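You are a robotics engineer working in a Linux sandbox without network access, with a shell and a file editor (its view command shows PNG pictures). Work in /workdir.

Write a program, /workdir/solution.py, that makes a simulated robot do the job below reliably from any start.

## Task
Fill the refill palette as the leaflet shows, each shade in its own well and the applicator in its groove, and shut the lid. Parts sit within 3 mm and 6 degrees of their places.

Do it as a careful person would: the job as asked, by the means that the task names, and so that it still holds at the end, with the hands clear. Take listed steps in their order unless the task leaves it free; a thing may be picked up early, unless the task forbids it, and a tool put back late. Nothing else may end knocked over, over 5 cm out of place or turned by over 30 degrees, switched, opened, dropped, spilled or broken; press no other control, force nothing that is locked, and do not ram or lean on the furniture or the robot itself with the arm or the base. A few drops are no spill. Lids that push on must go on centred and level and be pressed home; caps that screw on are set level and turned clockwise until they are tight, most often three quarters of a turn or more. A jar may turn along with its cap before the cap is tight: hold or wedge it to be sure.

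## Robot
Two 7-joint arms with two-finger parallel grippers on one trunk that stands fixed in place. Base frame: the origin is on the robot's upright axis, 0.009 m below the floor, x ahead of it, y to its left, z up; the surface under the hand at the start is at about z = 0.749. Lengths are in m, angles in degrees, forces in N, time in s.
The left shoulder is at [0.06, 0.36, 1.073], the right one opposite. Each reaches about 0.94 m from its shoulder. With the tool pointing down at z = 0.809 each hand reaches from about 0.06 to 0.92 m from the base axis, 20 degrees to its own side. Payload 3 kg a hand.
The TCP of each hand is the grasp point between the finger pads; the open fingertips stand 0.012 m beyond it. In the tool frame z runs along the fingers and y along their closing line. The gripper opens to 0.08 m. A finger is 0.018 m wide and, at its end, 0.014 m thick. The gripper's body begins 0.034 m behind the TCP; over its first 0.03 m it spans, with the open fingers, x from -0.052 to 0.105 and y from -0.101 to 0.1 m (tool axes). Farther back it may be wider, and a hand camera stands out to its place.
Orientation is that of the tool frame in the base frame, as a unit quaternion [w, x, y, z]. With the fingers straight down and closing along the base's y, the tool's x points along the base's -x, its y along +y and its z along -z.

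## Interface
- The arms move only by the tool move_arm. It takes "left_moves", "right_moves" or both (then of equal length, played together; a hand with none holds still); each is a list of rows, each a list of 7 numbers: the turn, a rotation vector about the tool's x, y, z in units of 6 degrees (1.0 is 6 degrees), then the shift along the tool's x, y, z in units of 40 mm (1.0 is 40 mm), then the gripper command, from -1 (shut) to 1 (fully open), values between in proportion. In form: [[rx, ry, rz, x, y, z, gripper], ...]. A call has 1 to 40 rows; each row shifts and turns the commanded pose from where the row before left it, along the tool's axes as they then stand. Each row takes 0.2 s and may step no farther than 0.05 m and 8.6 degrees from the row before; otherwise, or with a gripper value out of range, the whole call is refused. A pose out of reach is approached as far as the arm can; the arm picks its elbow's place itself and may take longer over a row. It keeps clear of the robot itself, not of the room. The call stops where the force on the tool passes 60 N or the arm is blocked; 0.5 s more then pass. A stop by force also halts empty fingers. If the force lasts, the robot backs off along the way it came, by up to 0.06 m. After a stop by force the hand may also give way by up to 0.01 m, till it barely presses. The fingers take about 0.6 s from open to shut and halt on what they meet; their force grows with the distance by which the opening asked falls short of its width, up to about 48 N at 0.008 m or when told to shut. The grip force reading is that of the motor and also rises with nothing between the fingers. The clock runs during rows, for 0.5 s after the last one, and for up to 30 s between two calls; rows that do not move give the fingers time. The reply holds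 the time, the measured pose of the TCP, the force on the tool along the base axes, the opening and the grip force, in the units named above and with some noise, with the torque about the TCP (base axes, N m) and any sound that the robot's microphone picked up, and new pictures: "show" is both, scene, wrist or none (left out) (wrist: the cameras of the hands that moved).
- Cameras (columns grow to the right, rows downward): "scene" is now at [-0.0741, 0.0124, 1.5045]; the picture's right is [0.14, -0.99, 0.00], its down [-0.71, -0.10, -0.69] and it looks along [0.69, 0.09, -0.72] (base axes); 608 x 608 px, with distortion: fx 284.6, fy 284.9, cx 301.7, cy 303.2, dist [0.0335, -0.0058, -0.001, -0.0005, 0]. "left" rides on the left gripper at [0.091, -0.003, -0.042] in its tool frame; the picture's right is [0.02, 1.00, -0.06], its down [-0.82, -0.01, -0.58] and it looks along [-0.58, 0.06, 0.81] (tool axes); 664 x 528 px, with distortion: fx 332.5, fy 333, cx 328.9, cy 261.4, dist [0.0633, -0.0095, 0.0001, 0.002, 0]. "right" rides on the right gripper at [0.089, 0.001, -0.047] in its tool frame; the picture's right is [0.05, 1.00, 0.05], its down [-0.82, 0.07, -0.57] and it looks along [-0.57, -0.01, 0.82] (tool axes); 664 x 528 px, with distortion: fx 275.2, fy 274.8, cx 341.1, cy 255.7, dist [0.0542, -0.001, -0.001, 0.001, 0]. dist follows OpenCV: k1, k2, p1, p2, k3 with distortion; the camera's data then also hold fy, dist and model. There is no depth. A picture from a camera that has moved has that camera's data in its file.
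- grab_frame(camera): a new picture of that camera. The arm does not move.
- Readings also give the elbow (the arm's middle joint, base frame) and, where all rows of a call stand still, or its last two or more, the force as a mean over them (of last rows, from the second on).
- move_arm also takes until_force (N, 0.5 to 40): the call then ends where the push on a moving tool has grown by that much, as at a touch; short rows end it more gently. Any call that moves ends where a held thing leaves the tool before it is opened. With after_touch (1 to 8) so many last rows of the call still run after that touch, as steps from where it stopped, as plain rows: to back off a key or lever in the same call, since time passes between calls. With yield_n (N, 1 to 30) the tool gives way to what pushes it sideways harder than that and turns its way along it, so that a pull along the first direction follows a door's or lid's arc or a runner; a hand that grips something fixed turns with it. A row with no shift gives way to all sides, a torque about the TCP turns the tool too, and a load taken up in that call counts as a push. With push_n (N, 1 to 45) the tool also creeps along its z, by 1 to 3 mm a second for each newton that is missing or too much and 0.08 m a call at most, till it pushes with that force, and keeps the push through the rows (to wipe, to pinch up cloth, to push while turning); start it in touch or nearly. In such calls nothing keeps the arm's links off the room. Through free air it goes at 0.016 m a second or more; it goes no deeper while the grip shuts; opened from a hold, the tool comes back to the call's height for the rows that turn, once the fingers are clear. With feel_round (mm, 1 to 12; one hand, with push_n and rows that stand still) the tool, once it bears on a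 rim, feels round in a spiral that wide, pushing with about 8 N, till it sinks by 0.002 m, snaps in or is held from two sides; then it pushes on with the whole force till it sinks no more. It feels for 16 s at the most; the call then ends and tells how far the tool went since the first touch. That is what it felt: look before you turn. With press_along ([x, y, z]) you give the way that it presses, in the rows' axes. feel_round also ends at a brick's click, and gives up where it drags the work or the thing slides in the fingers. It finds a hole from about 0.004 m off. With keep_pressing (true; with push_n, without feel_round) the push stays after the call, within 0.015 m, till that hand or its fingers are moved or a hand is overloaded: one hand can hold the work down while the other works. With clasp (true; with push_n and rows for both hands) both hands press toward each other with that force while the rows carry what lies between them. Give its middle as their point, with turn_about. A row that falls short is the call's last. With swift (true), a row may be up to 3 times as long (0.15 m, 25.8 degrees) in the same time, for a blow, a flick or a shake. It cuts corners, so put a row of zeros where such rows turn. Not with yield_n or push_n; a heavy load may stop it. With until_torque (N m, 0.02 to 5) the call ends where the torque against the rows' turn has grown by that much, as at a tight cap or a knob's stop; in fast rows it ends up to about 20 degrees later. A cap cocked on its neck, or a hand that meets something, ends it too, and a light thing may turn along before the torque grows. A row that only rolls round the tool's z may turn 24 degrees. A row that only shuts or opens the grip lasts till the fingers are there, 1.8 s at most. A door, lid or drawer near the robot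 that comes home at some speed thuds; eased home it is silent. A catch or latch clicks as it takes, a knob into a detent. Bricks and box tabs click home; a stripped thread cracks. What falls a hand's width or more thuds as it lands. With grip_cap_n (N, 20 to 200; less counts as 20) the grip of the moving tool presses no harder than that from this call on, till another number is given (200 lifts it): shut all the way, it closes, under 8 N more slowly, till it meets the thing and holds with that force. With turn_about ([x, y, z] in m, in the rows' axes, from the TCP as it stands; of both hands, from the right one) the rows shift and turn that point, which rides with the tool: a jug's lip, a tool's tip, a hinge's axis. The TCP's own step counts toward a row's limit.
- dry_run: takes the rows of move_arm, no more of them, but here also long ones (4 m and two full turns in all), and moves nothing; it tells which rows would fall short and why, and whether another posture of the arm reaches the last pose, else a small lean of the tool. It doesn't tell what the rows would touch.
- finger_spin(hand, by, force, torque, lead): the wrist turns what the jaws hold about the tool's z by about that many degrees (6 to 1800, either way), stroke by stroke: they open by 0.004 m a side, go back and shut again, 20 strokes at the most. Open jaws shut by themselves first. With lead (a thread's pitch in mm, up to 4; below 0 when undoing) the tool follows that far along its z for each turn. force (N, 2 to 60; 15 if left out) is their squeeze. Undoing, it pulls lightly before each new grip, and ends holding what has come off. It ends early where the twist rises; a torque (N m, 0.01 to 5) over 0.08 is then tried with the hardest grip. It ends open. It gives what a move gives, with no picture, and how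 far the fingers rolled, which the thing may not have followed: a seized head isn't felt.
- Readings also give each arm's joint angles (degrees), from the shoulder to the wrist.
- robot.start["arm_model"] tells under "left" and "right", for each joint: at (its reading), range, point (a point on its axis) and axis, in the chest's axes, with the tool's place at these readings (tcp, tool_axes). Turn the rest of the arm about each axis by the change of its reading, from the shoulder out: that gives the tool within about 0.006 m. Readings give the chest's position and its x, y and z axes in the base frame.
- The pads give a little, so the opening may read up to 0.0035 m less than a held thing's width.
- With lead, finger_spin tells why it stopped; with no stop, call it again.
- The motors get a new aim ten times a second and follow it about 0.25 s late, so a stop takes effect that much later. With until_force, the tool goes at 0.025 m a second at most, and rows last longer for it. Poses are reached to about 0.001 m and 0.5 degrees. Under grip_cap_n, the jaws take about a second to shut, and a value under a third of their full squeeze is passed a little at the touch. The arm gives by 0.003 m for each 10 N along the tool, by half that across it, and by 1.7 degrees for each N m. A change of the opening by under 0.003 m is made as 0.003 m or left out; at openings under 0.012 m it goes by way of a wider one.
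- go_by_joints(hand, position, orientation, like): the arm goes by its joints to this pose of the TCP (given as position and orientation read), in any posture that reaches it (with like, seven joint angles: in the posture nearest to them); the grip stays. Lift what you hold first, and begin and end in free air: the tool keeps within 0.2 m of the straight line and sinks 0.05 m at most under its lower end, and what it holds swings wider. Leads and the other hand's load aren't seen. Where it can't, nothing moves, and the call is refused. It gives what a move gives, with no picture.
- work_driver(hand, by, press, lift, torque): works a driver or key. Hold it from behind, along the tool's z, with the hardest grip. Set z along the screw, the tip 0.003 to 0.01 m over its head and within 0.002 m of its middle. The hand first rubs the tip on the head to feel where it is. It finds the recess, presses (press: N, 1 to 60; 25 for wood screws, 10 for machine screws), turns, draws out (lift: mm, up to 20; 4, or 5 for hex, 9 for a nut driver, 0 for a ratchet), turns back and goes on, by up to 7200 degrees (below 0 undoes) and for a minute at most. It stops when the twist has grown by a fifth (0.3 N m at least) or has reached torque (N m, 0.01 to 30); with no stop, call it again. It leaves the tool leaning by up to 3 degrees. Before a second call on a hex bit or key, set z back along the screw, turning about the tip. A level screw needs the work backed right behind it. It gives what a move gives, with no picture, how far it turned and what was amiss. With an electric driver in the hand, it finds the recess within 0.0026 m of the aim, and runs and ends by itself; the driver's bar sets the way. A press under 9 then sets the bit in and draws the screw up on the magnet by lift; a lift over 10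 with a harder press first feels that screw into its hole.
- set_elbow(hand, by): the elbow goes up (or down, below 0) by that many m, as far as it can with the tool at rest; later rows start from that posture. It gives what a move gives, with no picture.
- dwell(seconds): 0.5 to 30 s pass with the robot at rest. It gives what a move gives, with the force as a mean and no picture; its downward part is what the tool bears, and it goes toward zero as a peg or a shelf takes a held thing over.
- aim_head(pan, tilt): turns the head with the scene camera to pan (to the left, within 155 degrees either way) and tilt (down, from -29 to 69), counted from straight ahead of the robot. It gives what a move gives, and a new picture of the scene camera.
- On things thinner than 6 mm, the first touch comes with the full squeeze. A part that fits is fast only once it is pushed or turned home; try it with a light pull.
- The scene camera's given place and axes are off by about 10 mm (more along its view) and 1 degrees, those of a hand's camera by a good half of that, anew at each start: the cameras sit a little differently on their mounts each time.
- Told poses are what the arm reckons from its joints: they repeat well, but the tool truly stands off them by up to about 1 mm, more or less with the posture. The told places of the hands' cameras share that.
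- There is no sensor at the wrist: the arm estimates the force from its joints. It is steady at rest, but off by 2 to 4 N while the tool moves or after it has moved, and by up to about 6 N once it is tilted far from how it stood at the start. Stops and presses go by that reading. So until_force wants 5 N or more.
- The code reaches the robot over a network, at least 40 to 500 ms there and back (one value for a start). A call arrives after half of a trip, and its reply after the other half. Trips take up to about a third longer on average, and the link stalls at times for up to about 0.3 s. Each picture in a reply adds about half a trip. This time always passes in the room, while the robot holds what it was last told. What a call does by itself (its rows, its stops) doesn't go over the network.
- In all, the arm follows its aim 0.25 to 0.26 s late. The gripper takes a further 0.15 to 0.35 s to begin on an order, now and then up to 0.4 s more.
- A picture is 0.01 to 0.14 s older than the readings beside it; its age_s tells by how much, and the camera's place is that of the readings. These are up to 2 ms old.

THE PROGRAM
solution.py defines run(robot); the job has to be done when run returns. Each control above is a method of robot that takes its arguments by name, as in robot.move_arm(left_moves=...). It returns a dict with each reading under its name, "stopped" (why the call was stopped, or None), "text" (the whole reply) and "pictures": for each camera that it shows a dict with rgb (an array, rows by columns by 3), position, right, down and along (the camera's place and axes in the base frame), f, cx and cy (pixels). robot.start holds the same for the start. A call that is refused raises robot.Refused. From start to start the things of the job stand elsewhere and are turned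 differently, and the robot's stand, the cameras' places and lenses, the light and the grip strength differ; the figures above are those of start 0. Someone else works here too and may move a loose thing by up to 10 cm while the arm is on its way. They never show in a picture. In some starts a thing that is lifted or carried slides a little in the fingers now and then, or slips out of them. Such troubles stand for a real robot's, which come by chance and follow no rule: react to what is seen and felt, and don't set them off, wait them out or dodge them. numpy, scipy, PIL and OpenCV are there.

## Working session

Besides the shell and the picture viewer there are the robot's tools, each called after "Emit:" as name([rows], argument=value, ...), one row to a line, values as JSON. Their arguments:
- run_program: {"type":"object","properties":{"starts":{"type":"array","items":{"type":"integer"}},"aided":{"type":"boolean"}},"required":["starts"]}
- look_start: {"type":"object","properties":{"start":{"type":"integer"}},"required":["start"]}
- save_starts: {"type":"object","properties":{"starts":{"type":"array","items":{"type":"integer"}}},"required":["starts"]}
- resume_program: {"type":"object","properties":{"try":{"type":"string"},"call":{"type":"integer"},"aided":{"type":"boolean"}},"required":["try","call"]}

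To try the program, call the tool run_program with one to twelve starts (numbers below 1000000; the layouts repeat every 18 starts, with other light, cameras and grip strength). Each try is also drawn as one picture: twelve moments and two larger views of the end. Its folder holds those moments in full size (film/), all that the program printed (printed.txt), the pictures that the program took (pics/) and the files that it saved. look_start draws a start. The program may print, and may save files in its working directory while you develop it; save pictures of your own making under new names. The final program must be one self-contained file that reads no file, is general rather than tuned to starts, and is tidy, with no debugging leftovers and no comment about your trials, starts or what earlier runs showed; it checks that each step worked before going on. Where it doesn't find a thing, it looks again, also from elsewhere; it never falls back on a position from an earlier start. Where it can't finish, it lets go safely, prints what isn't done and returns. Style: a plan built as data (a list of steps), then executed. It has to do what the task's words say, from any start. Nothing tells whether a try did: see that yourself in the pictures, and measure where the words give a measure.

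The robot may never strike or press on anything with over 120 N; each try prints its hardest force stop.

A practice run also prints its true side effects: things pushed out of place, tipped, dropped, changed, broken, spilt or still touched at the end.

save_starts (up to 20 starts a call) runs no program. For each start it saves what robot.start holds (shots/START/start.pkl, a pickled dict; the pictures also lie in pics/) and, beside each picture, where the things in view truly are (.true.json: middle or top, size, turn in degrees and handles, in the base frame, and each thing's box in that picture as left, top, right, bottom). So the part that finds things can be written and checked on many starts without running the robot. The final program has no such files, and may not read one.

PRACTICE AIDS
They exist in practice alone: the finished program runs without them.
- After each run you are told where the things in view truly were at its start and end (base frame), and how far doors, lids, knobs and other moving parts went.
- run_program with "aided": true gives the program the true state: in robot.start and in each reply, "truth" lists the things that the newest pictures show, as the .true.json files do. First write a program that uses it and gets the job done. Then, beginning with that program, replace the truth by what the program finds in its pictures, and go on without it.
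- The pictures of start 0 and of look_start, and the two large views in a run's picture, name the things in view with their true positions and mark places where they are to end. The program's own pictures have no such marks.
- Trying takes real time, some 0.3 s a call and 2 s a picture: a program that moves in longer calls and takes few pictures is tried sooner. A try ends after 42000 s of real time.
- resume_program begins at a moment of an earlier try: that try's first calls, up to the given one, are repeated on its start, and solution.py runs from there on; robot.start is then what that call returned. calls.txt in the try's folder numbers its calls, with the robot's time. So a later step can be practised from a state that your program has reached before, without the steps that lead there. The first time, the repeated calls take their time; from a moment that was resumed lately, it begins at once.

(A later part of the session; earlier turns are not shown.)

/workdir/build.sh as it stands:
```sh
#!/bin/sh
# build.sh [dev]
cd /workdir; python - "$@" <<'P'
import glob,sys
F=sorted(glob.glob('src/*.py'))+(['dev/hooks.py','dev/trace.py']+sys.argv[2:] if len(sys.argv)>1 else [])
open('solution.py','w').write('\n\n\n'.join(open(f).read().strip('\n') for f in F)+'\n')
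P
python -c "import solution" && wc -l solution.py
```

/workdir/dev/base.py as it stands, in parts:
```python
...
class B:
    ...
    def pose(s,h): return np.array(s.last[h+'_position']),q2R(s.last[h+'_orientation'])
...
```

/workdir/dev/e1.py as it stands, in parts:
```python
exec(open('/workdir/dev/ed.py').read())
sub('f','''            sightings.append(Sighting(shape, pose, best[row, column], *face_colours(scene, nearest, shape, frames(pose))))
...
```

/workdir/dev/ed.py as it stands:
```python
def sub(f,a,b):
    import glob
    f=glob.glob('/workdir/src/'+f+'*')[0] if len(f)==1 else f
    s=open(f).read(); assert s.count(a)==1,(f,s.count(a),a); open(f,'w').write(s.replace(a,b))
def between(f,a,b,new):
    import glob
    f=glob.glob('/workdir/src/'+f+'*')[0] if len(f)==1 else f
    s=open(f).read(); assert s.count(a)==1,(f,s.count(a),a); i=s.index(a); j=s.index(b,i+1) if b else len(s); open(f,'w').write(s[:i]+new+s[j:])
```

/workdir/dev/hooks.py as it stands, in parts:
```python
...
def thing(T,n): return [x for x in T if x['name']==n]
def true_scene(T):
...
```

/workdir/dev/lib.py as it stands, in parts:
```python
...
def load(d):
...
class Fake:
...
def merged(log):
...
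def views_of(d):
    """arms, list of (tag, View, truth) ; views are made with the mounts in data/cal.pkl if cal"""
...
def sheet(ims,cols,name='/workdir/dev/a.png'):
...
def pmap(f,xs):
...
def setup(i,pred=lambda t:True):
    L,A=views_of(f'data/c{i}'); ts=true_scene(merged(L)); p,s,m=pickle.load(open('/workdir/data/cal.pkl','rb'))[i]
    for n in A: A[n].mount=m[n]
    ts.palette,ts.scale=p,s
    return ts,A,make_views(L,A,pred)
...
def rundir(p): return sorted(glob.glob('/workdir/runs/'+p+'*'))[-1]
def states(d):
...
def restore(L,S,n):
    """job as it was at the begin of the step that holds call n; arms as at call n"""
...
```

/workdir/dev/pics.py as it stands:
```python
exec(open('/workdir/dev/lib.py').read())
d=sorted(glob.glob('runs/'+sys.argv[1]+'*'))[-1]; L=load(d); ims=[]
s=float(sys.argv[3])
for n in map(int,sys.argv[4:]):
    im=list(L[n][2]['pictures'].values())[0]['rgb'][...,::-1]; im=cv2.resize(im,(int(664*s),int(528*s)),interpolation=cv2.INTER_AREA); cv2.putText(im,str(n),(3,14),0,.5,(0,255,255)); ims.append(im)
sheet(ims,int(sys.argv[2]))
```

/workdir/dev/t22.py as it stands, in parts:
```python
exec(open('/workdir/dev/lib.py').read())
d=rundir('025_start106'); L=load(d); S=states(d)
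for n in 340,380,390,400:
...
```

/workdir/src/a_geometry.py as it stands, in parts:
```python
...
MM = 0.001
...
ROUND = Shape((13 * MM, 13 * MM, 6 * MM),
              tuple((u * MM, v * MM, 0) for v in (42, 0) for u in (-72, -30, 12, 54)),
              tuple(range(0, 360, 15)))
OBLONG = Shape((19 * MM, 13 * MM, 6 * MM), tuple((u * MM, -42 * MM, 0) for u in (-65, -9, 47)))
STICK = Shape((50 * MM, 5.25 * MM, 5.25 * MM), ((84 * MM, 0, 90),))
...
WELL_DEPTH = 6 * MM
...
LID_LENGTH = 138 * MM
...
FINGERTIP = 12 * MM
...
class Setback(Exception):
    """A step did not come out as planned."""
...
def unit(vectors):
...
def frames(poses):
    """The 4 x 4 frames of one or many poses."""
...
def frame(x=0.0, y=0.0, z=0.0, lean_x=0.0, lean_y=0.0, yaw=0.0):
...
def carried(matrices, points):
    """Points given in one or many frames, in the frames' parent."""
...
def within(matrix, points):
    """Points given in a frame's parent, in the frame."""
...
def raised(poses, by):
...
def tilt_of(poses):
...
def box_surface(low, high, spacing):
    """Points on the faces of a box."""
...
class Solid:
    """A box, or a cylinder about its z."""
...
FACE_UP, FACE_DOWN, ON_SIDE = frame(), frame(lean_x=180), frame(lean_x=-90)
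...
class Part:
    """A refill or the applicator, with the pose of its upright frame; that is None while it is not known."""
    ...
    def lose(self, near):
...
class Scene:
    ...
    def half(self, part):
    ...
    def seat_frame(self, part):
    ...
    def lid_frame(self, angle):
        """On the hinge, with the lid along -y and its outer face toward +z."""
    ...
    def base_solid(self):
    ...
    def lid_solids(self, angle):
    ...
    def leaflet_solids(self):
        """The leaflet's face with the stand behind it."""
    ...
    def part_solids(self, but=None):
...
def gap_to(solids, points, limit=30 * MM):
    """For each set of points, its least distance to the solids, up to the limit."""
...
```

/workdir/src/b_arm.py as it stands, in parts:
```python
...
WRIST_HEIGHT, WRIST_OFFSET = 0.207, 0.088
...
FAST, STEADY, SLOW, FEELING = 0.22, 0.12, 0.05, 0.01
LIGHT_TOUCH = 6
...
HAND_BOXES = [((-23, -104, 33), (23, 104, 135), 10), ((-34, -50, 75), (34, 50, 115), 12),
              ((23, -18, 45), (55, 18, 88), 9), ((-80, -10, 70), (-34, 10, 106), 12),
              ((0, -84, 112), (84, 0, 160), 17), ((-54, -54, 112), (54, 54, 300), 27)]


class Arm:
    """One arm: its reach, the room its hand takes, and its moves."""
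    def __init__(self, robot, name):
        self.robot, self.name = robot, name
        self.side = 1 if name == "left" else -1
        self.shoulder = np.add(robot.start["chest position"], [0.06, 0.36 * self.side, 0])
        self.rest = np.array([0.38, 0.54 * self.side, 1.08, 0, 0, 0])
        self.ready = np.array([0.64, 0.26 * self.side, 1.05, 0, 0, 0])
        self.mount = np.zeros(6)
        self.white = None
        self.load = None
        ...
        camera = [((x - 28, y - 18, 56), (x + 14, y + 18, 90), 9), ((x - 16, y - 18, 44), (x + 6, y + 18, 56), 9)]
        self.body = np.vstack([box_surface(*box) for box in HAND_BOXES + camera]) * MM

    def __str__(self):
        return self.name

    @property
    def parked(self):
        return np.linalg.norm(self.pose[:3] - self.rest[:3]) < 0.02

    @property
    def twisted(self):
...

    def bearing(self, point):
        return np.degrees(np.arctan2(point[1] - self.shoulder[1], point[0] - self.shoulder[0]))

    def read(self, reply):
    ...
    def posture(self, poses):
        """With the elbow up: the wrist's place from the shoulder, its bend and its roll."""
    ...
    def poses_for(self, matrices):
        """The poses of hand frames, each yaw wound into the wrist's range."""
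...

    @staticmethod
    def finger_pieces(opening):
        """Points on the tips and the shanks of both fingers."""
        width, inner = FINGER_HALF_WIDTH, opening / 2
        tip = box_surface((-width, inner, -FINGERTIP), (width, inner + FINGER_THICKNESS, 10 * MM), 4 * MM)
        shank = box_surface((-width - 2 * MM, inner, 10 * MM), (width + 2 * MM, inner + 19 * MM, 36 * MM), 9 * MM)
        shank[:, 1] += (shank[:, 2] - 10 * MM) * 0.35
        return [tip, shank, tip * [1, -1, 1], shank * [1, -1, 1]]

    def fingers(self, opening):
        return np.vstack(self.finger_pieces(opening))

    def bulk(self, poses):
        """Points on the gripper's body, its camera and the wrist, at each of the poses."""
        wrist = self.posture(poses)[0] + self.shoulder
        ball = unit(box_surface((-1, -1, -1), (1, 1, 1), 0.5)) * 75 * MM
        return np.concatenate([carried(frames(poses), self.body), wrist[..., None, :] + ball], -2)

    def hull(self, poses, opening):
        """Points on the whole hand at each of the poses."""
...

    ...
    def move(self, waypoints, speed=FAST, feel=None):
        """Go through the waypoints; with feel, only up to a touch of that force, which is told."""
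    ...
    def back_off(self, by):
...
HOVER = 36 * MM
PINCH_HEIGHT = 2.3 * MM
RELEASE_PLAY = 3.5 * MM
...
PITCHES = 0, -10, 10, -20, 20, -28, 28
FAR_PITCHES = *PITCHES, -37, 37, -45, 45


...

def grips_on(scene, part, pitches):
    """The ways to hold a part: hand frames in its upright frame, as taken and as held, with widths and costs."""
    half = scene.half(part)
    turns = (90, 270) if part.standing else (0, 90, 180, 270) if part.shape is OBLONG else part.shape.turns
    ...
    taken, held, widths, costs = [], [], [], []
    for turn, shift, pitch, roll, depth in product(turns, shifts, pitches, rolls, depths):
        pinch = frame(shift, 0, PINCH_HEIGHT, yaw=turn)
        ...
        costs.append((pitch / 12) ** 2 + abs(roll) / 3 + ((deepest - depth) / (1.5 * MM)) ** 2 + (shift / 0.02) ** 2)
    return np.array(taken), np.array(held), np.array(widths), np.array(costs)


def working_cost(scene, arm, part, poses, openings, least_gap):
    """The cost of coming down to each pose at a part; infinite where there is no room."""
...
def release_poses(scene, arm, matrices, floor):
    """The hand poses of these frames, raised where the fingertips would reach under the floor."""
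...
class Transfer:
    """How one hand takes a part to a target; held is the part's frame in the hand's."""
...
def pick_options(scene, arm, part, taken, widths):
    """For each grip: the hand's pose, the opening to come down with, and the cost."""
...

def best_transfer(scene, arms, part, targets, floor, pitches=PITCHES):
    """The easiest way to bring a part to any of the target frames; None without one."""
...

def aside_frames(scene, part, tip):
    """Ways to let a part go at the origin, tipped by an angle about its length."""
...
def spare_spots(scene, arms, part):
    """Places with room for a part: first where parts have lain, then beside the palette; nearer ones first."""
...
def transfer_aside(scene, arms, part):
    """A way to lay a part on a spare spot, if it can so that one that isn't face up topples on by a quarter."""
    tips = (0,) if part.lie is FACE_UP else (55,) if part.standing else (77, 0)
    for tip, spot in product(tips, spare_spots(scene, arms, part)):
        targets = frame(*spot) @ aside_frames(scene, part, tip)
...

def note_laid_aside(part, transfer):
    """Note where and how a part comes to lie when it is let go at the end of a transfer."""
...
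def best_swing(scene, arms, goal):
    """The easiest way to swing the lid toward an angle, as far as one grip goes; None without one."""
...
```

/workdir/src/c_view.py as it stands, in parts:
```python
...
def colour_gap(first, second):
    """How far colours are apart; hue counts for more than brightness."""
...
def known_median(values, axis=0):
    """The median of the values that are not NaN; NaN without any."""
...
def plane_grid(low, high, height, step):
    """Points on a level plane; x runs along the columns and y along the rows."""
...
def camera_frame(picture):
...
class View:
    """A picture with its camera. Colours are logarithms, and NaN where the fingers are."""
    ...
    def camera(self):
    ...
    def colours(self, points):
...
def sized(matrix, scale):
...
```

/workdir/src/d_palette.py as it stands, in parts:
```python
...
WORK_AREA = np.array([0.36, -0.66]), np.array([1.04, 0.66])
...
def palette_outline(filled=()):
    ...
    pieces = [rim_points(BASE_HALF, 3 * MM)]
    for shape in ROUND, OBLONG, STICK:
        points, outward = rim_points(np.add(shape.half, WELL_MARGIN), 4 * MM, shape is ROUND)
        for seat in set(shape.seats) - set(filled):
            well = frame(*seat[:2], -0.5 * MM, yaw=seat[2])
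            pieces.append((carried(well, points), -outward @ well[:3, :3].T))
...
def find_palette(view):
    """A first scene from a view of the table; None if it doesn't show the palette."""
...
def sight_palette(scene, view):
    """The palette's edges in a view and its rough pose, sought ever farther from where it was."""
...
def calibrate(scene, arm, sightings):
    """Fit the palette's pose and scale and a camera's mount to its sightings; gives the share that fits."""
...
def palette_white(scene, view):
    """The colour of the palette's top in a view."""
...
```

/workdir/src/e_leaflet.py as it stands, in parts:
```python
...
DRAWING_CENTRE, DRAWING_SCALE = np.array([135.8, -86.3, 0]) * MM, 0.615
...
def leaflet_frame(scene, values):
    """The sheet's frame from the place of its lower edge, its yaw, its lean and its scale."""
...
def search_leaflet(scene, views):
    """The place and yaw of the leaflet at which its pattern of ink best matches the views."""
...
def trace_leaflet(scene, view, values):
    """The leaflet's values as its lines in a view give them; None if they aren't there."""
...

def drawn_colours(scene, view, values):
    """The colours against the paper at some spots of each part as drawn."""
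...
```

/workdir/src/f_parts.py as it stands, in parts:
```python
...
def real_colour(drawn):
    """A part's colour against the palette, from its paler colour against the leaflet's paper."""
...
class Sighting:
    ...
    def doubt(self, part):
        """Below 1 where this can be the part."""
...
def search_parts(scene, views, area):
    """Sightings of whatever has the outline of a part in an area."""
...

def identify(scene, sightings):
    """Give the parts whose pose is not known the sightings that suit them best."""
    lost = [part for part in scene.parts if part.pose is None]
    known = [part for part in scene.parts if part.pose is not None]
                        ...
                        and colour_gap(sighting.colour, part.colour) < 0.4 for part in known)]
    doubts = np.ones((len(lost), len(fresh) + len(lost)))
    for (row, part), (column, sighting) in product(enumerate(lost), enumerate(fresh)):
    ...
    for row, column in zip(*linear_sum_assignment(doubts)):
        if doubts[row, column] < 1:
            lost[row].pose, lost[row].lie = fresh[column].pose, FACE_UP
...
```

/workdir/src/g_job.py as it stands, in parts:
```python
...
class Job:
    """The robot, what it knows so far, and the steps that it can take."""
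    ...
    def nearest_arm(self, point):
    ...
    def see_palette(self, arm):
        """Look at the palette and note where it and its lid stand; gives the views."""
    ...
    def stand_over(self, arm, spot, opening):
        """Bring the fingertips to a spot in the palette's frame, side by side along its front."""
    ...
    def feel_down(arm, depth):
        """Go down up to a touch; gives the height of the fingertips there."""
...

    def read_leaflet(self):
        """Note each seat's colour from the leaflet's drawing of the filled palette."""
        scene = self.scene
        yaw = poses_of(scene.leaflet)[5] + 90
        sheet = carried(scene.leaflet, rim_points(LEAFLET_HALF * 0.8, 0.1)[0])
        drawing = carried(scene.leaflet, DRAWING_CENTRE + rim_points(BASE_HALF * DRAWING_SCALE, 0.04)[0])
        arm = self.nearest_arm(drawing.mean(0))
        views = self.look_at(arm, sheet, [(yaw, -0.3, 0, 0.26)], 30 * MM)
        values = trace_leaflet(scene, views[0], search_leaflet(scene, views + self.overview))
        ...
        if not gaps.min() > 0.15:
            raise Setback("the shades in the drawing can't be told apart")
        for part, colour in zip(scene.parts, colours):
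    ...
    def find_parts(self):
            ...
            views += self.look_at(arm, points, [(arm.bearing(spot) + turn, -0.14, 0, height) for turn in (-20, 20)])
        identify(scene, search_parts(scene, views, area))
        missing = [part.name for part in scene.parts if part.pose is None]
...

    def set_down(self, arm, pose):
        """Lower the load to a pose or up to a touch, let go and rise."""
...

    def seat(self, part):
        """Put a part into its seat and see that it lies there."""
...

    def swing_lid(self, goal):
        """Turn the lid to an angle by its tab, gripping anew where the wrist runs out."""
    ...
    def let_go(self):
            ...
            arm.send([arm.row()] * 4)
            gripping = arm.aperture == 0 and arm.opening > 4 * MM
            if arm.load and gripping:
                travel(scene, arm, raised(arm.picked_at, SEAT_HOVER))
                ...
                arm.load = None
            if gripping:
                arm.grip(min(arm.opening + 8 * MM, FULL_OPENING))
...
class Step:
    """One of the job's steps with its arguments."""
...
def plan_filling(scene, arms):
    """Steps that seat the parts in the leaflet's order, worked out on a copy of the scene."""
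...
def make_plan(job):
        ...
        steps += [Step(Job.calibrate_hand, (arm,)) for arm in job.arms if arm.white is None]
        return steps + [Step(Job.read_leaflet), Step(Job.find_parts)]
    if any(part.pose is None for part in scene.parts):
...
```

```bash
cd /workdir && cat >> dev/lib.py <<'E'
def offline(run,ref):
    """arms from a logged run of the same start, and a function that gives the views of an unlogged run"""
    import json
    with open(rundir(ref)+'/log.pkl','rb') as f: st=pickle.load(f)[2]
    A={n:Arm(Fake(st),n) for n in('left','right')}
    def V(n):
        f=glob.glob(rundir(run)+'/pics/%03d_*.png'%n)[0]; p=json.load(open(f[:-3]+'json')); p['rgb']=cv2.imread(f)[...,::-1]
        a=A.get(f.split('_')[-1][:-4])
        if a: a.pose=a.poses_for(camera_frame(p)@np.linalg.inv(a.camera)); a.opening=.08
        v=View(p,a); v.rgb=p['rgb']; v.n=n; return v
    return A,V
E
cat > dev/t24.py <<'E'
exec(open('/workdir/dev/lib.py').read())
A,V=offline('024_start109','025_start109')
d=rundir('025_start109'); L=load(d); job=restore(L,states(d),90); ref=job.scene
sc=find_palette(V(37)); sc.palette[2]=ref.palette[2]; sc.height_felt=True
for n,ns in ('left',(37,39,42,45,47)),('right',(62,65,67,70,72)):
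    s=[sight_palette(sc,V(i))[0] for i in ns]; print(calibrate(sc,A[n],s),sc.palette); A[n].white=known_median([palette_white(sc,e.view) for e in s])
sc.parts=[Part(p.name,p.shape,p.seat) for p in ref.parts]
v=V(75); values=trace_leaflet(sc,v,search_leaflet(sc,[v,V(5),V(11),V(15)])); sc.leaflet=leaflet_frame(sc,values); print(values)
rd=[drawn_colours(sc,v,trace_leaflet(sc,v,values)) for v in map(V,(77,80,82))]
for p,c,q in zip(sc.parts,real_colour(known_median(np.concatenate(rd,1),1)),ref.parts): p.colour=c
S=search_parts(sc,[V(i) for i in(89,91,93,96,101,104,106,108)],WORK_AREA)
for p,q in zip(sc.parts,ref.parts):
    s=min([s for s in S if s.shape is p.shape],key=lambda s:np.linalg.norm(s.pose[:2]-q.pose[:2]))
    print(p.name[-12:],p.colour.round(2),q.colour.round(2),s.colour.round(2),'d%.0f m%.2f c%.2f gap%.2f doubt %.2f'%(1e3*np.linalg.norm(s.pose[:2]-q.pose[:2]),s.match,s.contrast,colour_gap(s.colour,p.colour),s.doubt(p)))
print([known_median(r,1)[4] for r in rd])
sheet([cv2.resize(V(i).rgb[...,::-1],None,fx=.55,fy=.55) for i in(77,80,82)],3)
E
python dev/t24.py
```

```text
0.9341057204923968 [  0.6846   0.083    0.7531   0.       0.     275.4668]
0.9237992054893464 [  0.6854   0.0821   0.7531   0.       0.     275.3436]
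[  0.852    0.1143 -92.9711  59.9764   1.0045]
eyeshadow 1 [-0.17 -0.43 -1.2 ] [-0.09 -0.34 -1.18] [-0.2  -0.37 -1.15] d2 m0.81 c0.57 gap0.09 doubt 0.17
eyeshadow 2 [-0.06 -0.57 -0.43] [ 0.01 -0.52 -0.37] [-0.06 -0.48 -0.32] d0 m0.77 c0.45 gap0.12 doubt 0.22
eyeshadow 3 [-0.96 -0.49 -0.95] [-0.98 -0.48 -0.97] [-1.03 -0.51 -0.95] d0 m0.84 c0.74 gap0.07 doubt 0.12
eyeshadow 4 [-1.27 -1.25 -1.18] [-1.27 -1.22 -1.15] [-1.41 -1.38 -1.34] d0 m0.85 c0.68 gap0.09 doubt 0.16
eyeshadow 5 [-1.01 -0.64 -0.59] [-1.39 -0.46 -0.41] [-1.58 -0.64 -0.61] d0 m0.89 c1.40 gap0.65 doubt 1.17
eyeshadow 6 [-0.91 -1.32 -0.69] [-0.66 -1.08 -0.43] [-0.66 -1.06 -0.36] d0 m0.90 c0.90 gap0.18 doubt 0.33
eyeshadow 7 [-0.57 -0.54 -0.5 ] [-0.51 -0.5  -0.45] [-0.69 -0.63 -0.58] d0 m0.79 c0.51 gap0.07 doubt 0.13
eyeshadow 8 [-1.28 -0.95 -0.26] [-1.28 -0.94 -0.27] [-1.2  -0.88 -0.16] d0 m0.92 c1.17 gap0.06 doubt 0.10
ong refill 1 [-0.57 -0.81 -0.9 ] [-0.53 -0.94 -1.31] [-0.48 -0.84 -1.15] d0 m0.65 c0.41 gap0.30 doubt 0.57
ong refill 2 [-0.17 -1.13 -1.14] [-0.13 -1.1  -1.09] [-0.23 -1.09 -0.99] d0 m0.75 c0.74 gap0.18 doubt 0.33
ong refill 3 [-0.02 -0.11 -0.32] [-0.02 -0.11 -0.33] [ 0.02  0.01 -0.12] d0 m0.71 c0.53 gap0.16 doubt 0.29
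applicator [-1.33 -1.32 -1.27] [-1.3  -1.3  -1.27] [-1.03 -1.   -0.95] d0 m0.72 c0.52 gap0.19 doubt 0.35
[array([-0.7885, -0.5394, -0.5047], dtype=float32), array([-0.8264, -0.5778, -0.5498], dtype=float32), array([-0.271 , -0.633 , -0.5624], dtype=float32)]
```

View /workdir/dev/a.png

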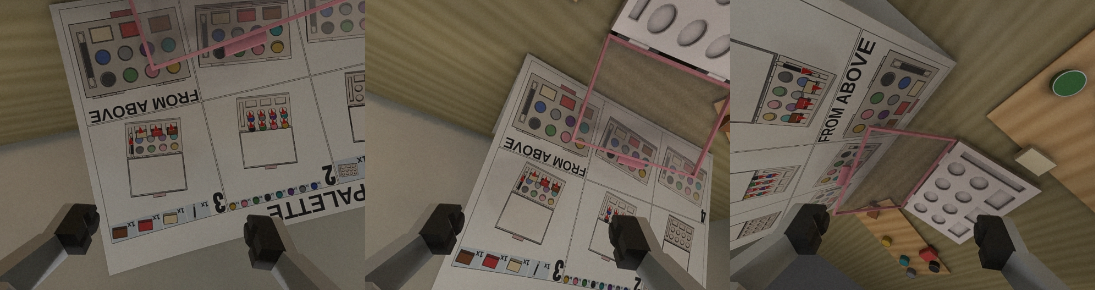

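```bash
cd /workdir && python - <<'E'
exec(open('dev/ed.py').read())
sub('b','''((0, -84, 112), (84, 0, 160), 17), ((-54, -54, 112), (54, 54, 300), 27)]
''','''((0, -84, 112), (84, 0, 160), 17), ((-54, -54, 112), (54, 54, 300), 27)]
# The same for the forearm's end and its underside: x runs along it, and y toward the robot's middle.
FOREARM_BOXES = [((-120, -55, -30), (52, 130, 55), 45), ((-120, -55, -58), (45, 130, -58), 15)]
''')
sub('b','''        self.body = np.vstack([box_surface(*box) for box in HAND_BOXES + camera]) * MM
''','''        self.body = np.vstack([box_surface(*box) for box in HAND_BOXES + camera]) * MM
        self.forearm = np.vstack([box_surface(*box) for box in FOREARM_BOXES]) * [1, -self.side, 1] * MM
''')
between('b','''        """Points on the gripper's body, its camera and the wrist''','''    def hull(''','''        """Points on the gripper's body, its camera, the wrist and the forearm's end, at each of the poses."""
        _, bend, roll = self.posture(poses)
        hand = frames(poses)
        wrist = hand @ frames(np.multiply.outer(45 * self.side - roll, [0, 0, 0, 0, 0, 1]))
        wrist = wrist @ frame(-WRIST_OFFSET, 0, WRIST_HEIGHT) @ frames(np.multiply.outer(90 - bend, [0, 0, 0, 0, 1, 0]))
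        return np.concatenate([carried(hand, self.body), carried(wrist, self.forearm)], -2)

''')
E
cat > dev/mc2.py <<'E'
exec(open('/workdir/dev/lib.py').read())
def one(i):
    L,A=views_of(f'data/c{i}'); T=merged(L); del L; sc=true_scene(T); arms=list(A.values()); rng=np.random.default_rng(i); out=[]
    if sc.leaflet is None: return []
    old=sc.palette.copy()
    boards=[Solid(frame(*b['centre'],yaw=b['yaw']),np.array(b['size'])/2) for b in thing(T,'shade board')]
    for k in range(7):
        for _ in range(300):
            a=rng.uniform(0,6.28); r=rng.uniform(.04,.1)*(k>0)
            sc.palette=old+[r*np.cos(a),r*np.sin(a),0,0,0,rng.uniform(-8,8)*(k>0)]
            b=sc.base_solid(); pts=carried(b.matrix,box_surface(-b.half,b.half,.005)); lid=np.vstack([carried(s.matrix,box_surface(-s.half,s.half,.01)) for s in sc.lid_solids(140)])
            if gap_to(sc.leaflet_solids()+sc.part_solids()+boards,pts)>.002 and gap_to(sc.leaflet_solids(),lid)>.002 or not k: break
        s=replace(sc,lid=140); n=0
        while s.lid>10.1 and (w:=best_swing(s,arms,10)): s.lid=w.angle; n+=1
        out.append((i,k,(1e3*(sc.palette-old)[:2]).round(),round(1e3*gap_to(sc.leaflet_solids(),lid,.3)),n,s.lid))
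    return out
R=sum(pmap(one,range(18)),[])
print(len(R),Counter(r[4] for r in R),sorted(r[3] for r in R)[:24])
for r in R:
    if r[5]>10.1: print(*r)
E
python dev/t20.py | head -16 | sed 's/wrist \[.*lidgap//' | tr '\n' ';'; echo; time python dev/mc2.py
```

```text
319 89.5  77 at 0 mm; at wrist 77 leaflet 318 hull 7;320 90.3  56 at 0 mm; at wrist 56 leaflet 305 hull -1;323 90.0  56 at 0 mm; at wrist 56 leaflet 306 hull -0;346 90.4  55 at 0 mm; at wrist 55 leaflet 304 hull -2;348 92.0  88 at 0 mm; at wrist 88 leaflet 334 hull -6;349 91.0  177 at 0 mm; at wrist 177 leaflet 380 hull 19;369 91.0  89 at 0 mm; at wrist 89 leaflet 320 hull 3;388 92.8  62 at 0 mm; at wrist 62 leaflet 308 hull -5;408 95.1  59 at 0 mm; at wrist 59 leaflet 305 hull -2;426 95.9  93 at 0 mm; at wrist 93 leaflet 319 hull 11;445 111.2  62 at 0 mm; at wrist 62 leaflet 298 hull -2;447 110.9  100 at 0 mm; at wrist 100 leaflet 333 hull -6;448 109.8  185 at 0 mm; at wrist 185 leaflet 378 hull 28;470 109.8  61 at 0 mm; at wrist 61 leaflet 304 hull -3;471 109.8  61 at 0 mm; at wrist 61 leaflet 304 hull -3;472 130.6  52 at 0 mm; at wrist 52 leaflet 288 hull -6;
126 Counter({2: 57, 3: 37, 0: 27, 4: 5}) [2, 2, 3, 3, 4, 4, 8, 8, 10, 10, 11, 11, 12, 12, 13, 13, 15, 16, 17, 17, 17, 18, 19, 20]
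1 1 [ 56. -19.] 13 0 140
3 2 [ 55. -16.] 11 0 140
3 3 [ 57. -10.] 8 0 140
3 4 [ 58. -47.] 4 0 140
3 6 [ 48. -22.] 17 0 140
5 2 [38. 14.] 25 0 140
5 5 [42.  2.] 20 0 140
6 2 [ 56. -11.] 32 0 140
6 3 [84. 37.] 4 0 140
9 2 [90.  3.] 3 0 140
10 2 [ 44. -20.] 24 0 140
11 1 [48.  9.] 8 0 140
11 2 [43. 20.] 12 0 140
11 4 [43. 11.] 10 0 140
12 1 [43. 34.] 53 0 140
12 3 [88. 38.] 17 0 140
12 4 [96. 12.] 10 0 140
12 6 [51. 39.] 50 0 140
13 1 [57. -6.] 13 0 140
13 2 [58. 33.] 12 0 140
14 1 [25. 35.] 18 0 140
14 2 [49.  2.] 2 0 140
14 3 [ 39. -13.] 15 0 140
14 4 [42.  7.] 17 0 140
14 5 [41. 44.] 2 0 140
14 6 [35. 41.] 16 0 140
17 1 [55.  5.] 3 0 140
real	0m35.593s
user	1m3.744s
sys	0m1.621s
```

```bash
cd /workdir && cat > dev/t20.py <<'E'
exec(open('/workdir/dev/lib.py').read())
d=rundir('025_start102'); L=load(d); S=states(d)
for n in 320,323,346,366,367,368,369,371,388,408,424,425,426,445:
    job=restore(L,S,n); sc=job.scene; a=job.arms[1]
    T=L[n][2].get('truth')
    P=thing(T,'refill palette'); lid=thing(T,'refill palette lid')
    if P: sc.palette[:2]=P[0]['centre'][:2]; sc.palette[5]=P[0]['yaw']
    if lid: sc.lid=lid[0]['now']
    _,bend,roll=a.posture(a.pose); W=frames(a.pose)@frame(yaw=45*a.side-roll)@frame(-WRIST_OFFSET,0,WRIST_HEIGHT,lean_y=90-bend)
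    s=sc.lid_solids(sc.lid)[0]; c=carried(s.matrix,[[s.half[0],-s.half[1],0],[s.half[0]-.04,-s.half[1],0]])
    print(n,bool(P),bool(lid),sc.lid,a.pose[3:].round(),(within(W,c)*1e3).round().tolist(),np.round(a.reply['right_joint angles']),round(bend))
E
python dev/t20.py; N=60 python dev/sum.py 019 020 021 022 023 | grep "moved refill palette\|==" | awk '/==/{r=$2} /moved/{print r,$0}' | grep -E "[ \[-][2-9][0-9]\." | cut -c1-100
```

```text
320 True True 90.3 [  0. -28.   0.] [[42.0, 23.0, -30.0], [52.0, 57.0, -12.0]] [21. 71. -7. 57. -6. 26. 25.] 27
323 True True 90.0 [  0. -29.  -0.] [[43.0, 23.0, -30.0], [53.0, 57.0, -12.0]] [22. 70. -7. 57. -6. 26. 26.] 26
346 True True 90.4 [  0. -29.   0.] [[39.0, 23.0, -32.0], [50.0, 57.0, -13.0]] [22. 71. -7. 56. -6. 26. 26.] 27
366 True True 91.0 [  3. -15. 140.] [[66.0, 25.0, -122.0], [79.0, 61.0, -113.0]] [   5.   64.   21.   59.  -26.   46. -112.] 44
367 True True 91.0 [  3. -15. 140.] [[60.0, 46.0, -126.0], [72.0, 84.0, -119.0]] [   3.   65.   21.   57.  -25.   47. -115.] 45
368 True True 91.0 [ -1. -28.  -0.] [[77.0, 82.0, -57.0], [87.0, 117.0, -40.0]] [ 20.  59. -10.  71.  -0.  24.  18.] 24
369 True True 91.0 [  1. -29.   0.] [[47.0, 73.0, -22.0], [56.0, 108.0, -5.0]] [19. 66. -9. 66.  0. 21. 18.] 21
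371 True True 92.2 [ 11. -26. -50.] [[62.0, 34.0, -69.0], [74.0, 72.0, -65.0]] [20. 64. -6. 63. 19. 25. 53.] 24
388 True True 92.8 [  0. -28.   0.] [[40.0, 33.0, -34.0], [52.0, 65.0, -15.0]] [ 23.  70. -10.  58.  -2.  26.  24.] 27
408 True True 95.1 [  0. -29.  -0.] [[41.0, 30.0, -31.0], [54.0, 63.0, -12.0]] [ 25.  71. -13.  57.   3.  26.  22.] 27
424 True True 95.3 [  4. -14. -50.] [[132.0, 74.0, -143.0], [142.0, 113.0, -138.0]] [ 22.  50. -13.  74.  16.  42.  54.] 41
425 True True 95.3 [ -0. -28.   0.] [[114.0, 93.0, -95.0], [124.0, 129.0, -79.0]] [ 21.  54. -11.  73.   2.  27.  15.] 28
426 True True 95.9 [  0. -28.  -0.] [[55.0, 74.0, -8.0], [64.0, 109.0, 9.0]] [ 20.  66. -10.  66.   2.  21.  16.] 22
445 True True 111.2 [ -0. -28.   0.] [[66.0, 9.0, -7.0], [78.0, 42.0, 13.0]] [ 23.  73. -10.  55.  -1.  26.  24.] 26
020_start35    23 moved refill palette [ -6. -30.   7.] in calibrate hand left
```

```bash
cd /workdir && python - <<'E'
exec(open('dev/ed.py').read())
sub('b','''FOREARM_BOXES = [((-120, -55, -30), (52, 130, 55), 45), ((-120, -55, -58), (45, 130, -58), 15)]
''','''FOREARM_BOXES = [((-120, -55, -30), (30, 130, 55), 31), ((-105, -55, -58), (30, 130, -58), 16),
                 ((46, -55, -46), (46, 130, -46), 16), ((58, -55, -30), (58, 130, 30), 16)]
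''')
sub('b',"# The same for the forearm's end and its underside: x runs","# The same for the forearm's end, from the wrist: x runs")
sub('b','(54, 54, 300), 27)]','(54, 54, 300), 19)]')
sub('b','''    def bearing(self''','''    @property
    def gripping(self):
        return self.aperture == 0 and self.opening > 4 * MM

    def bearing(self''')
sub('b','''FAR_PITCHES = *PITCHES, -37, 37, -45, 45
''','''FAR_PITCHES = *PITCHES, -32, 32, -37, 37, -45, 45
SKEWS = 0, -10, 10
''')
between('b','def grips_on(','    half = scene.half(part)','''def grips_on(scene, part, pitches=PITCHES, skews=(0,)):
    """The ways to hold a part: hand frames in its upright frame, as taken and as held, with widths and costs."""
''')
between('b','    for turn, shift, pitch, roll, depth in','    return np.array(taken)','''    for turn, shift, pitch, roll, skew, depth in product(turns, shifts, pitches, rolls, skews, depths):
        pinch = frame(shift, 0, PINCH_HEIGHT, yaw=turn)
        height = half[2] - depth - PINCH_HEIGHT + abs(pitch) / 14 * MM
        hand = frame(lean_y=pitch) @ frame(z=height + FINGERTIP)
        taken.append(pinch @ frame(z=abs(roll) / 8 * MM, lean_x=roll, yaw=skew) @ hand)
        held.append(pinch @ hand)
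        widths.append(2 * half[0 if turn % 180 == 90 else 1])
        costs.append((pitch / 12) ** 2 + abs(roll) / 3 + abs(skew) / 2 + ((deepest - depth) / (1.5 * MM)) ** 2
                     + (shift / 0.02) ** 2)
''')
between('b','def best_transfer(','def aside_frames(','''def best_transfer(scene, arms, part, grips, goals):
    """The easiest way to the first goal that can be reached, each as target frames and a floor; None without one."""
    taken, held, widths, grip_costs = grips
    picking = {arm: pick_options(scene, arm, part, taken, widths) for arm in arms}
    for targets, floor in goals:
        hands = np.array(targets) @ held[:, None]
        upright = (np.abs(hands[..., 2, 1]) < 0.02) & (hands[..., 2, 2] > 0.52)
        options = []
        for arm, (picks, openings, pick_costs) in picking.items():
            grip, target = np.nonzero(np.isfinite(pick_costs)[:, None] & upright)
            if not len(grip):
                continue
            places = release_poses(scene, arm, hands[grip, target], floor)
            costs = working_cost(scene, arm, part, places, widths[grip] + RELEASE_PLAY, -1.5 * MM)
            costs += (grip_costs + pick_costs + np.abs(picks[:, 5] - arm.pose[5]) / 150)[grip]
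            costs += np.abs(places[:, 5] - picks[grip, 5]) / 120 + (tilt_of(places) / 30) ** 4
            best = costs.argmin()
            if np.isfinite(costs[best]):
                chosen = grip[best]
                options.append(Transfer(costs[best], arm, np.linalg.inv(held[chosen]), picks[chosen], places[best],
                                        widths[chosen], openings[chosen]))
        if options:
            return min(options, key=lambda option: option.cost)
    return None


def transfer_to_seat(scene, arms, part):
    """A way to bring a part to its seat; None without one, or while another part lies there."""
    seat, half = scene.seat_frame(part), scene.half(part)
    taken = gap_to(scene.part_solids(but=part), carried(seat, box_surface(-half, half, 4 * MM))) < MM
    if taken or part.lie is not FACE_UP:
        return None
    targets = [seat @ frame(yaw=turn) for turn in part.shape.turns]
    goals = [(targets, scene.palette[2] + height * scene.scale) for height in (0, WELL_DEPTH)]
    return best_transfer(scene, arms, part, grips_on(scene, part), goals)


''')
between('b','    for tip, spot in product(tips','def note_laid_aside','''    goals = [(frame(*spot) @ aside_frames(scene, part, tip), spot[2])
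             for tip, spot in product(tips, spare_spots(scene, arms, part))]
    grips = grips_on(scene, part, FAR_PITCHES, (0,) if part.shape is ROUND else SKEWS)
    return best_transfer(scene, arms, part, grips, goals)


''')
between('e','def drawn_colours(',None,'''def colours_past_lid(scene, view, points):
    """The colours at points; NaN where the lid or its tinted window is in front of them."""
    sights = np.linspace(points, view.camera[:3, 3], 50, axis=-2)
    hidden = gap_to(scene.lid_solids(scene.lid), sights) < 3 * MM
    return np.where(hidden[..., None], np.nan, view.colours(points))


def drawn_colours(scene, view, values):
    """The colours against the paper at some spots of each part as drawn."""
    drawing = sized(leaflet_frame(scene, values), values[4]) @ sized(frame(*DRAWING_CENTRE), DRAWING_SCALE)
    paper = carried(drawing, plane_grid((-0.09, 0.076), (0.09, 0.084), 0, 3 * MM))
    spots = plane_grid((-6 * MM, -3 * MM), (7 * MM, 4 * MM), 0, 3 * MM).reshape(-1, 3)
    points = carried(np.array([drawing @ frame(*part.seat[:2], yaw=part.seat[2]) for part in scene.parts]), spots)
    return colours_past_lid(scene, view, points) - known_median(colours_past_lid(scene, view, paper), (0, 1))
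''')
between('f','def identify(','    lost = [','''def identify(scene, sightings, most_doubt):
    """Give the parts whose pose is not known the sightings that suit them best."""
''')
sub('f','doubts = np.ones((len(lost), len(fresh) + len(lost)))','doubts = np.full((len(lost), len(fresh) + len(lost)), most_doubt)')
sub('f','if doubts[row, column] < 1:','if doubts[row, column] < most_doubt:')
sub('g','identify(scene, search_parts(scene, views, area))','identify(scene, search_parts(scene, views, area), 1 + 0.05 * self.attempt)')
sub('g','''    def read_leaflet(self):
        """Note each seat's colour from the leaflet's drawing of the filled palette."""
        scene = self.scene
''','''    def read_leaflet(self):
        """Note each seat's colour from the leaflet's drawing of the filled palette."""
        scene = self.scene
        if self.attempt in (1, 3):
            self.swing_lid(min(scene.lid, 90))
        elif self.attempt:
            self.see_palette(self.nearest_arm(scene.palette))
''')
sub('g','''raise Setback("the shades in the drawing can't be told apart")''','''raise Setback("the shades in the drawing are hidden or can't be told apart")''')
between('g','    def set_down(','    def seat(','''    @staticmethod
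    def set_down(arm, pose):
        """Lower the load to a pose or up to a touch, let go, rise, and feel that it doesn't cling to a finger."""
        part = arm.load
        for again in range(4):
            arm.move([raised(pose, again * MM)], FEELING, feel=LIGHT_TOUCH)
            arm.grip(arm.opening + RELEASE_PLAY + (1 + 3 * again) * MM)
            arm.load = None
            part.lose(arm.pose)
            arm.move([raised(arm.pose, HOVER)], SLOW)
            arm.grip(0)
            if not arm.gripping:
                return
            arm.load = part
        raise Setback("it clings to a finger")

''')
sub('g','''            gripping = arm.aperture == 0 and arm.opening > 4 * MM
            if arm.load and gripping:''','''            if arm.load and arm.gripping:''')
sub('g','''            if gripping:''','''            if arm.gripping:''')
sub('g','''    def swing_lid(self, goal):''','''    def make_room_for_lid(self):
        """While the leaflet bars the lid's tab, draw the palette away from it by an empty well."""
        scene = self.scene
        wells = [part.seat for part in scene.parts if part.shape is OBLONG and not part.seated]
        pull = np.append(unit(scene.leaflet[:2, 2]) * 25 * MM, [0, 0, 0, 0])
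        while wells and tab_is_barred(scene, self.arms):
            arm = self.nearest_arm(scene.palette)
            self.see_palette(arm)
            before = scene.palette.copy()
            self.stand_over(arm, [*min(wells, key=lambda well: abs(well[0]))[:2], 30 * MM], 0)
            self.feel_down(arm, 42 * MM)
            arm.back_off(2.5 * MM)
            arm.move([arm.pose + pull], SLOW, feel=2 * LIGHT_TOUCH)
            arm.back_off(HOVER)
            scene.palette = before + pull
            self.see_palette(arm)
            if (scene.palette - before) @ unit(pull) < 5 * MM:
                raise Setback("the palette did not follow the hand")

    def swing_lid(self, goal):''')
open('src/b_arm.py','a').write('''

def tab_is_barred(scene, arms):
    """Whether the leaflet stands so close behind the lid that hardly any hand could take the tab."""
    nearer = replace(scene, leaflet=scene.leaflet @ frame(z=4 * MM))
    return not best_swing(nearer, arms, 0) and best_swing(replace(scene, leaflet=None), arms, 0) is not None
''')
sub('g','''    for shape in ROUND, OBLONG, STICK:
        while waiting''','''    for shape in ROUND, OBLONG, STICK:
        if shape is OBLONG:
            steps.append(Step(Job.make_room_for_lid))
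        while waiting''')
sub('g','''return steps + [Step(Job.read_leaflet), Step(Job.find_parts)]''','''return steps + [Step(Job.make_room_for_lid), Step(Job.read_leaflet), Step(Job.find_parts)]''')
E
cat > dev/t25.py <<'E'
exec(open('/workdir/dev/lib.py').read())
import time
d=rundir('025_start106'); L=load(d); S=states(d); job=restore(L,S,390); del L; t=transfer_aside(job.scene,job.arms,job.scene.parts[9]); print(t.arm,t.cost,t.pick,t.place)
def one(i):
    L,A=views_of(f'data/c{i}'); T=merged(L); del L; sc=true_scene(T); arms=list(A.values())
    if sc.leaflet is None: return
    t=time.process_time(); P=plan_filling(sc,arms); t=time.process_time()-t
    slack=next((k for k in range(0,60,4) if tab_is_barred(replace(sc,leaflet=sc.leaflet@frame(z=k*MM)),arms)),99)
    return i,slack,round(t),len(P),[str(s) for s in P if s.action in(Job.set_aside,Job.swing_lid)][:-1],str(P[-1])
for r in pmap(one,range(18)): print(r)
E
python dev/t25.py
```

```text
left 12.59145334802201 [  0.8345  -0.013    0.7629 -22.7591 -22.4949 -45.3345] [  0.6376   0.0705   0.7632 -32.       0.     -90.    ]multiprocessing.pool.RemoteTraceback: 
"""
Traceback (most recent call last):
  File "/workdir/dev/t25.py", line 7, in one
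    t=time.process_time(); P=plan_filling(sc,arms); t=time.process_time()-t
                             ~~~~~~~~~~~~^^^^^^^^^
  File "<string>", line 1833, in plan_filling
  File "<string>", line 1814, in next_move
TypeError: unsupported operand type(s) for -: 'int' and 'NoneType'
"""

The above exception was the direct cause of the following exception:

Traceback (most recent call last):
  File "/workdir/dev/t25.py", line 10, in <module>
    for r in pmap(one,range(18)): print(r)
             ~~~~^^^^^^^^^^^^^^^
  File "<string>", line 45, in pmap
TypeError: unsupported operand type(s) for -: 'int' and 'NoneType'
```

```bash
cd /workdir && python - <<'E'
exec(open('dev/ed.py').read())
between('g','''    if not scene or scene.parts[0].colour is None:''','''    if any(part.pose is None for part in scene.parts):
        return [Step''','''    steps = [] if scene else [Step(Job.find_things)]
    steps += [Step(Job.calibrate_hand, (arm,)) for arm in job.arms if arm.white is None]
    if not steps and scene.lid is None:
        return [Step(Job.see_palette, (job.nearest_arm(scene.palette),))]
    if steps or scene.parts[0].colour is None:
        return steps + [Step(Job.make_room_for_lid), Step(Job.read_leaflet), Step(Job.find_parts)]
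''')
E
sed -i 's/    if sc.leaflet is None: return$/    sc.lid=140\n    if sc.leaflet is None: return/' dev/t25.py; python dev/t25.py 2>&1 | tail -20 | cut -c1-200
```

```text
left 12.59145334802201 [  0.8345  -0.013    0.7629 -22.7591 -22.4949 -45.3345] [  0.6376   0.0705   0.7632 -32.       0.     -90.    ]
(0, 99, 81, 18, ['swing lid 90', 'set aside eyesh3'], 'press lid')
(1, 44, 21, 16, [], 'press lid')
(2, 99, 27, 16, [], 'press lid')
(3, 40, 20, 16, [], 'press lid')
(4, 48, 24, 16, [], 'press lid')
(5, 44, 15, 16, [], 'press lid')
(6, 99, 19, 16, [], 'press lid')
(7, 48, 28, 16, [], 'press lid')
(8, 99, 25, 16, [], 'press lid')
(9, 99, 28, 16, [], 'press lid')
(10, 52, 25, 16, [], 'press lid')
(11, 32, 40, 17, ['swing lid 90'], 'press lid')
(12, 99, 31, 20, ['swing lid 70', 'set aside eyesh3', 'swing lid 137', 'swing lid 90'], 'press lid')
(13, 48, 16, 16, [], 'press lid')
(14, 36, 21, 16, [], 'press lid')
(15, 99, 26, 16, [], 'press lid')
(16, 99, 24, 17, ['set aside blush1'], 'press lid')
(17, 32, 18, 16, [], 'press lid')
```

```bash
cd /workdir && python - <<'E'
s=open('dev/mc2.py').read()
s=s.replace("        s=replace(sc,lid=140); n=0\n","        s=replace(sc,lid=140,palette=sc.palette.copy()); n=0\n        while tab_is_barred(s,arms): s.palette[:2]+=unit(s.leaflet[:2,2])*.025; n+=10\n")
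open('dev/mc2.py','w').write(s)
E
python dev/mc2.py; cat > dev/x2.py <<'E'
_run2=run
def run(robot):
    robot.start['pictures']={c:robot.grab_frame(camera=c)['pictures'][c] for c in('left','right')}
    _run2(robot)
E
./build.sh dev dev/x2.py; python - <<'E'
import glob
P=[f.split('/')[-1][:5] for f in sorted(glob.glob('runs/024_start109/pics/*.png'))][3:]
C=[l.split()[0] for l in open('runs/024_start109/calls.txt') if 'grab' in l or 'aim' in l]
print([(p,c) for p,c in zip(P,C) if p[:3] in('037',)])
E
```

```text
126 Counter({2: 57, 3: 35, 0: 21, 13: 6, 4: 5, 12: 1, 14: 1}) [2, 2, 3, 3, 4, 4, 8, 8, 10, 10, 11, 11, 12, 12, 13, 13, 15, 16, 17, 17, 17, 18, 19, 20]
3 2 [ 55. -16.] 11 0 140
3 3 [ 57. -10.] 8 0 140
3 4 [ 58. -47.] 4 0 140
3 6 [ 48. -22.] 17 0 140
5 2 [38. 14.] 25 0 140
5 5 [42.  2.] 20 0 140
6 2 [ 56. -11.] 32 0 140
6 3 [84. 37.] 4 0 140
10 2 [ 44. -20.] 24 0 140
12 1 [43. 34.] 53 0 140
12 3 [88. 38.] 17 0 140
12 4 [96. 12.] 10 0 140
12 6 [51. 39.] 50 0 140
13 1 [57. -6.] 13 0 140
13 2 [58. 33.] 12 0 140
14 1 [25. 35.] 18 0 140
14 2 [49.  2.] 2 0 140
14 3 [ 39. -13.] 15 0 140
14 4 [42.  7.] 17 0 140
14 5 [41. 44.] 2 0 140
14 6 [35. 41.] 16 0 140
2006 solution.py
[('037_l', '29')]
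```

```bash
cd /workdir && python - <<'E'
exec(open('dev/ed.py').read())
between('b','def tab_is_barred(',None,'''def tab_is_barred(scene, arms):
    """Whether the lid stands so far toward the leaflet that a hand could hardly take its tab."""
    tab = carried(scene.lid_frame(scene.lid), [[0, -LID_LENGTH * scene.scale, 0]])
    farther = replace(scene, palette=scene.palette + [6 * MM, 0, 0, 0, 0, 0], parts=[])
    return gap_to(scene.leaflet_solids(), tab, 0.1) < 0.1 and not best_swing(farther, arms, 0)
''')
sub('g','"""While the leaflet bars the lid\'s tab, draw the palette away from it by an empty well."""','"""While the lid\'s tab can\'t be taken, draw the palette away from the leaflet by an empty well."""')
E
python dev/mc2.py; ./build.sh dev dev/x2.py
```

```text
126 Counter({2: 57, 3: 34, 13: 8, 24: 8, 4: 5, 33: 4, 14: 4, 23: 4, 12: 2}) [2, 2, 3, 3, 4, 4, 8, 8, 10, 10, 11, 11, 12, 12, 13, 13, 15, 16, 17, 17, 17, 18, 19, 20]
2007 solution.py
```

Emit:
resume_program(try="024_start109", call=29, aided=true)

```text
start 109: the program ran to its end; ended at 1171 s after 595 calls; force stops 0; side effects: none; picture: runs/029_start109/film.png
truly, at the start (base frame, m): refill palette middle [0.629, 0.086, 0.747], turned -86.0 degrees; eyeshadow refill middle [0.711, 0.332, 0.754], turned -42.0 degrees; eyeshadow refill middle [0.656, -0.144, 0.754], turned 77.0 degrees; eyeshadow refill middle [0.726, -0.14, 0.754], turned 114.0 degrees; eyeshadow refill middle [0.587, 0.295, 0.754], turned -21.0 degrees; eyeshadow refill middle [0.641, 0.355, 0.754], turned -77.0 degrees; eyeshadow refill middle [0.541, -0.161, 0.754], turned -180.0 degrees; eyeshadow refill middle [0.6, 0.385, 0.754], turned 163.0 degrees; eyeshadow refill middle [0.585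, -0.199, 0.747], turned 137.0 degrees; bronzer refill middle [0.789, 0.259, 0.754], turned -71.0 degrees; blush refill middle [0.623, 0.27, 0.754], turned -98.0 degrees; highlighter refill middle [0.671, -0.054, 0.754], turned 1.0 degrees; applicator middle [0.708, -0.193, 0.753], turned 26.0 degrees; shade board middle [0.626, -0.117, 0.744], turned -96.0 degrees; shade board middle [0.684, 0.308, 0.744], turned -111.0 degrees; refill palette lid middle [0.762, 0.094, 0.792], turned to 140.0 degrees (shut 0.0, open 140.0)
truly, at the end (base frame, m): refill palette middle [0.666, 0.076, 0.747], turned -84.0 degrees; eyeshadow refill middle [0.701, 0.154, 0.753], turned 11.0 degrees; eyeshadow refill middle [0.706, 0.111, 0.753], turned 98.0 degrees; eyeshadow refill middle [0.71, 0.068, 0.753], turned 62.0 degrees; eyeshadow refill middle [0.714, 0.026, 0.753], turned 46.0 degrees; eyeshadow refill middle [0.659, 0.15, 0.753], turned -74.0 degrees; eyeshadow refill middle [0.663, 0.107, 0.753], turned -174.0 degrees; eyeshadow refill middle [0.668, 0.064, 0.753], turned -151.0 degrees; eyeshadow refill middle [0.671, 0.022, 0.753], turned 142.0 degrees; bronzer refill middle [0.617, 0.138, 0.753], turned -84.0 degrees; blush refill middle [0.622, 0.081, 0.753], turned -84.0 degrees; highlighter refill middle [0.628, 0.025, 0.753], turned 96.0 degrees; applicator middle [0.674, -0.009, 0.752], turned -85.0 degrees
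truly, parts that move: refill palette lid turns from 0 (shut) to 140 (open) degrees: 140 at the start, -0 to 140 on the way, -0 at the end
read leaflet: the shades in the drawing are hidden or can't be told apart
read leaflet: the shades in the drawing are hidden or can't be told apart
The palette is filled and its lid is shut.
```

```bash
cd /workdir && N=14 python dev/sum.py 029; grep "STEP" runs/029_start109/trace.txt | sed 's/STEP //; s/cpu.*//' | tr '\n' ';' | sed 's/  */ /g'; echo; python - <<'E'
exec(open('/workdir/dev/lib.py').read())
L=load(rundir('029')); print([n for n,x in enumerate(L) if x[0]=='grab_frame' and x[3]=='read leaflet'])
E
```

```text
== 029_start109 594 calls 12 parts, bad [] click
   49 FAILED read leaflet
   62 moved refill palette [-20.   0.   0.] in make room for lid
   109 FAILED read leaflet
   271 track True 0.94 [2.6 0.2 0.6 0.3]
 0 find things ; 10 calibrate hand left ; 27 calibrate hand right ; 41 make room for lid ; 41 read leaflet ; 49 let go ; 50 make room for lid ; 67 read leaflet ; 109 let go ; 110 make room for lid ; 110 read leaflet ; 129 find parts ; 151 seat eyeshadow 7 ; 185 seat eyeshadow 5 ; 216 seat eyeshadow 1 ; 254 seat eyeshadow 4 ; 283 seat eyeshadow 3 ; 316 seat eyeshadow 2 ; 350 seat eyeshadow 6 ; 381 seat eyeshadow 8 ; 411 make room for lid ; 411 seat oblong refill 2 ; 440 seat oblong refill 1 ; 476 seat oblong refill 3 ; 505 seat applicator ; 541 check filling ; 548 swing lid 10 ; 581 press lid ; 590 park ;
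[43, 45, 47, 49, 69, 71, 83, 85, 96, 98, 103, 105, 107, 109, 115, 117, 123, 125, 127, 129]
```

```bash
cd /workdir && python dev/pics.py 029 3 .42 45 47 49 105 107 109 125 127 129
```

```text
(no output)
```

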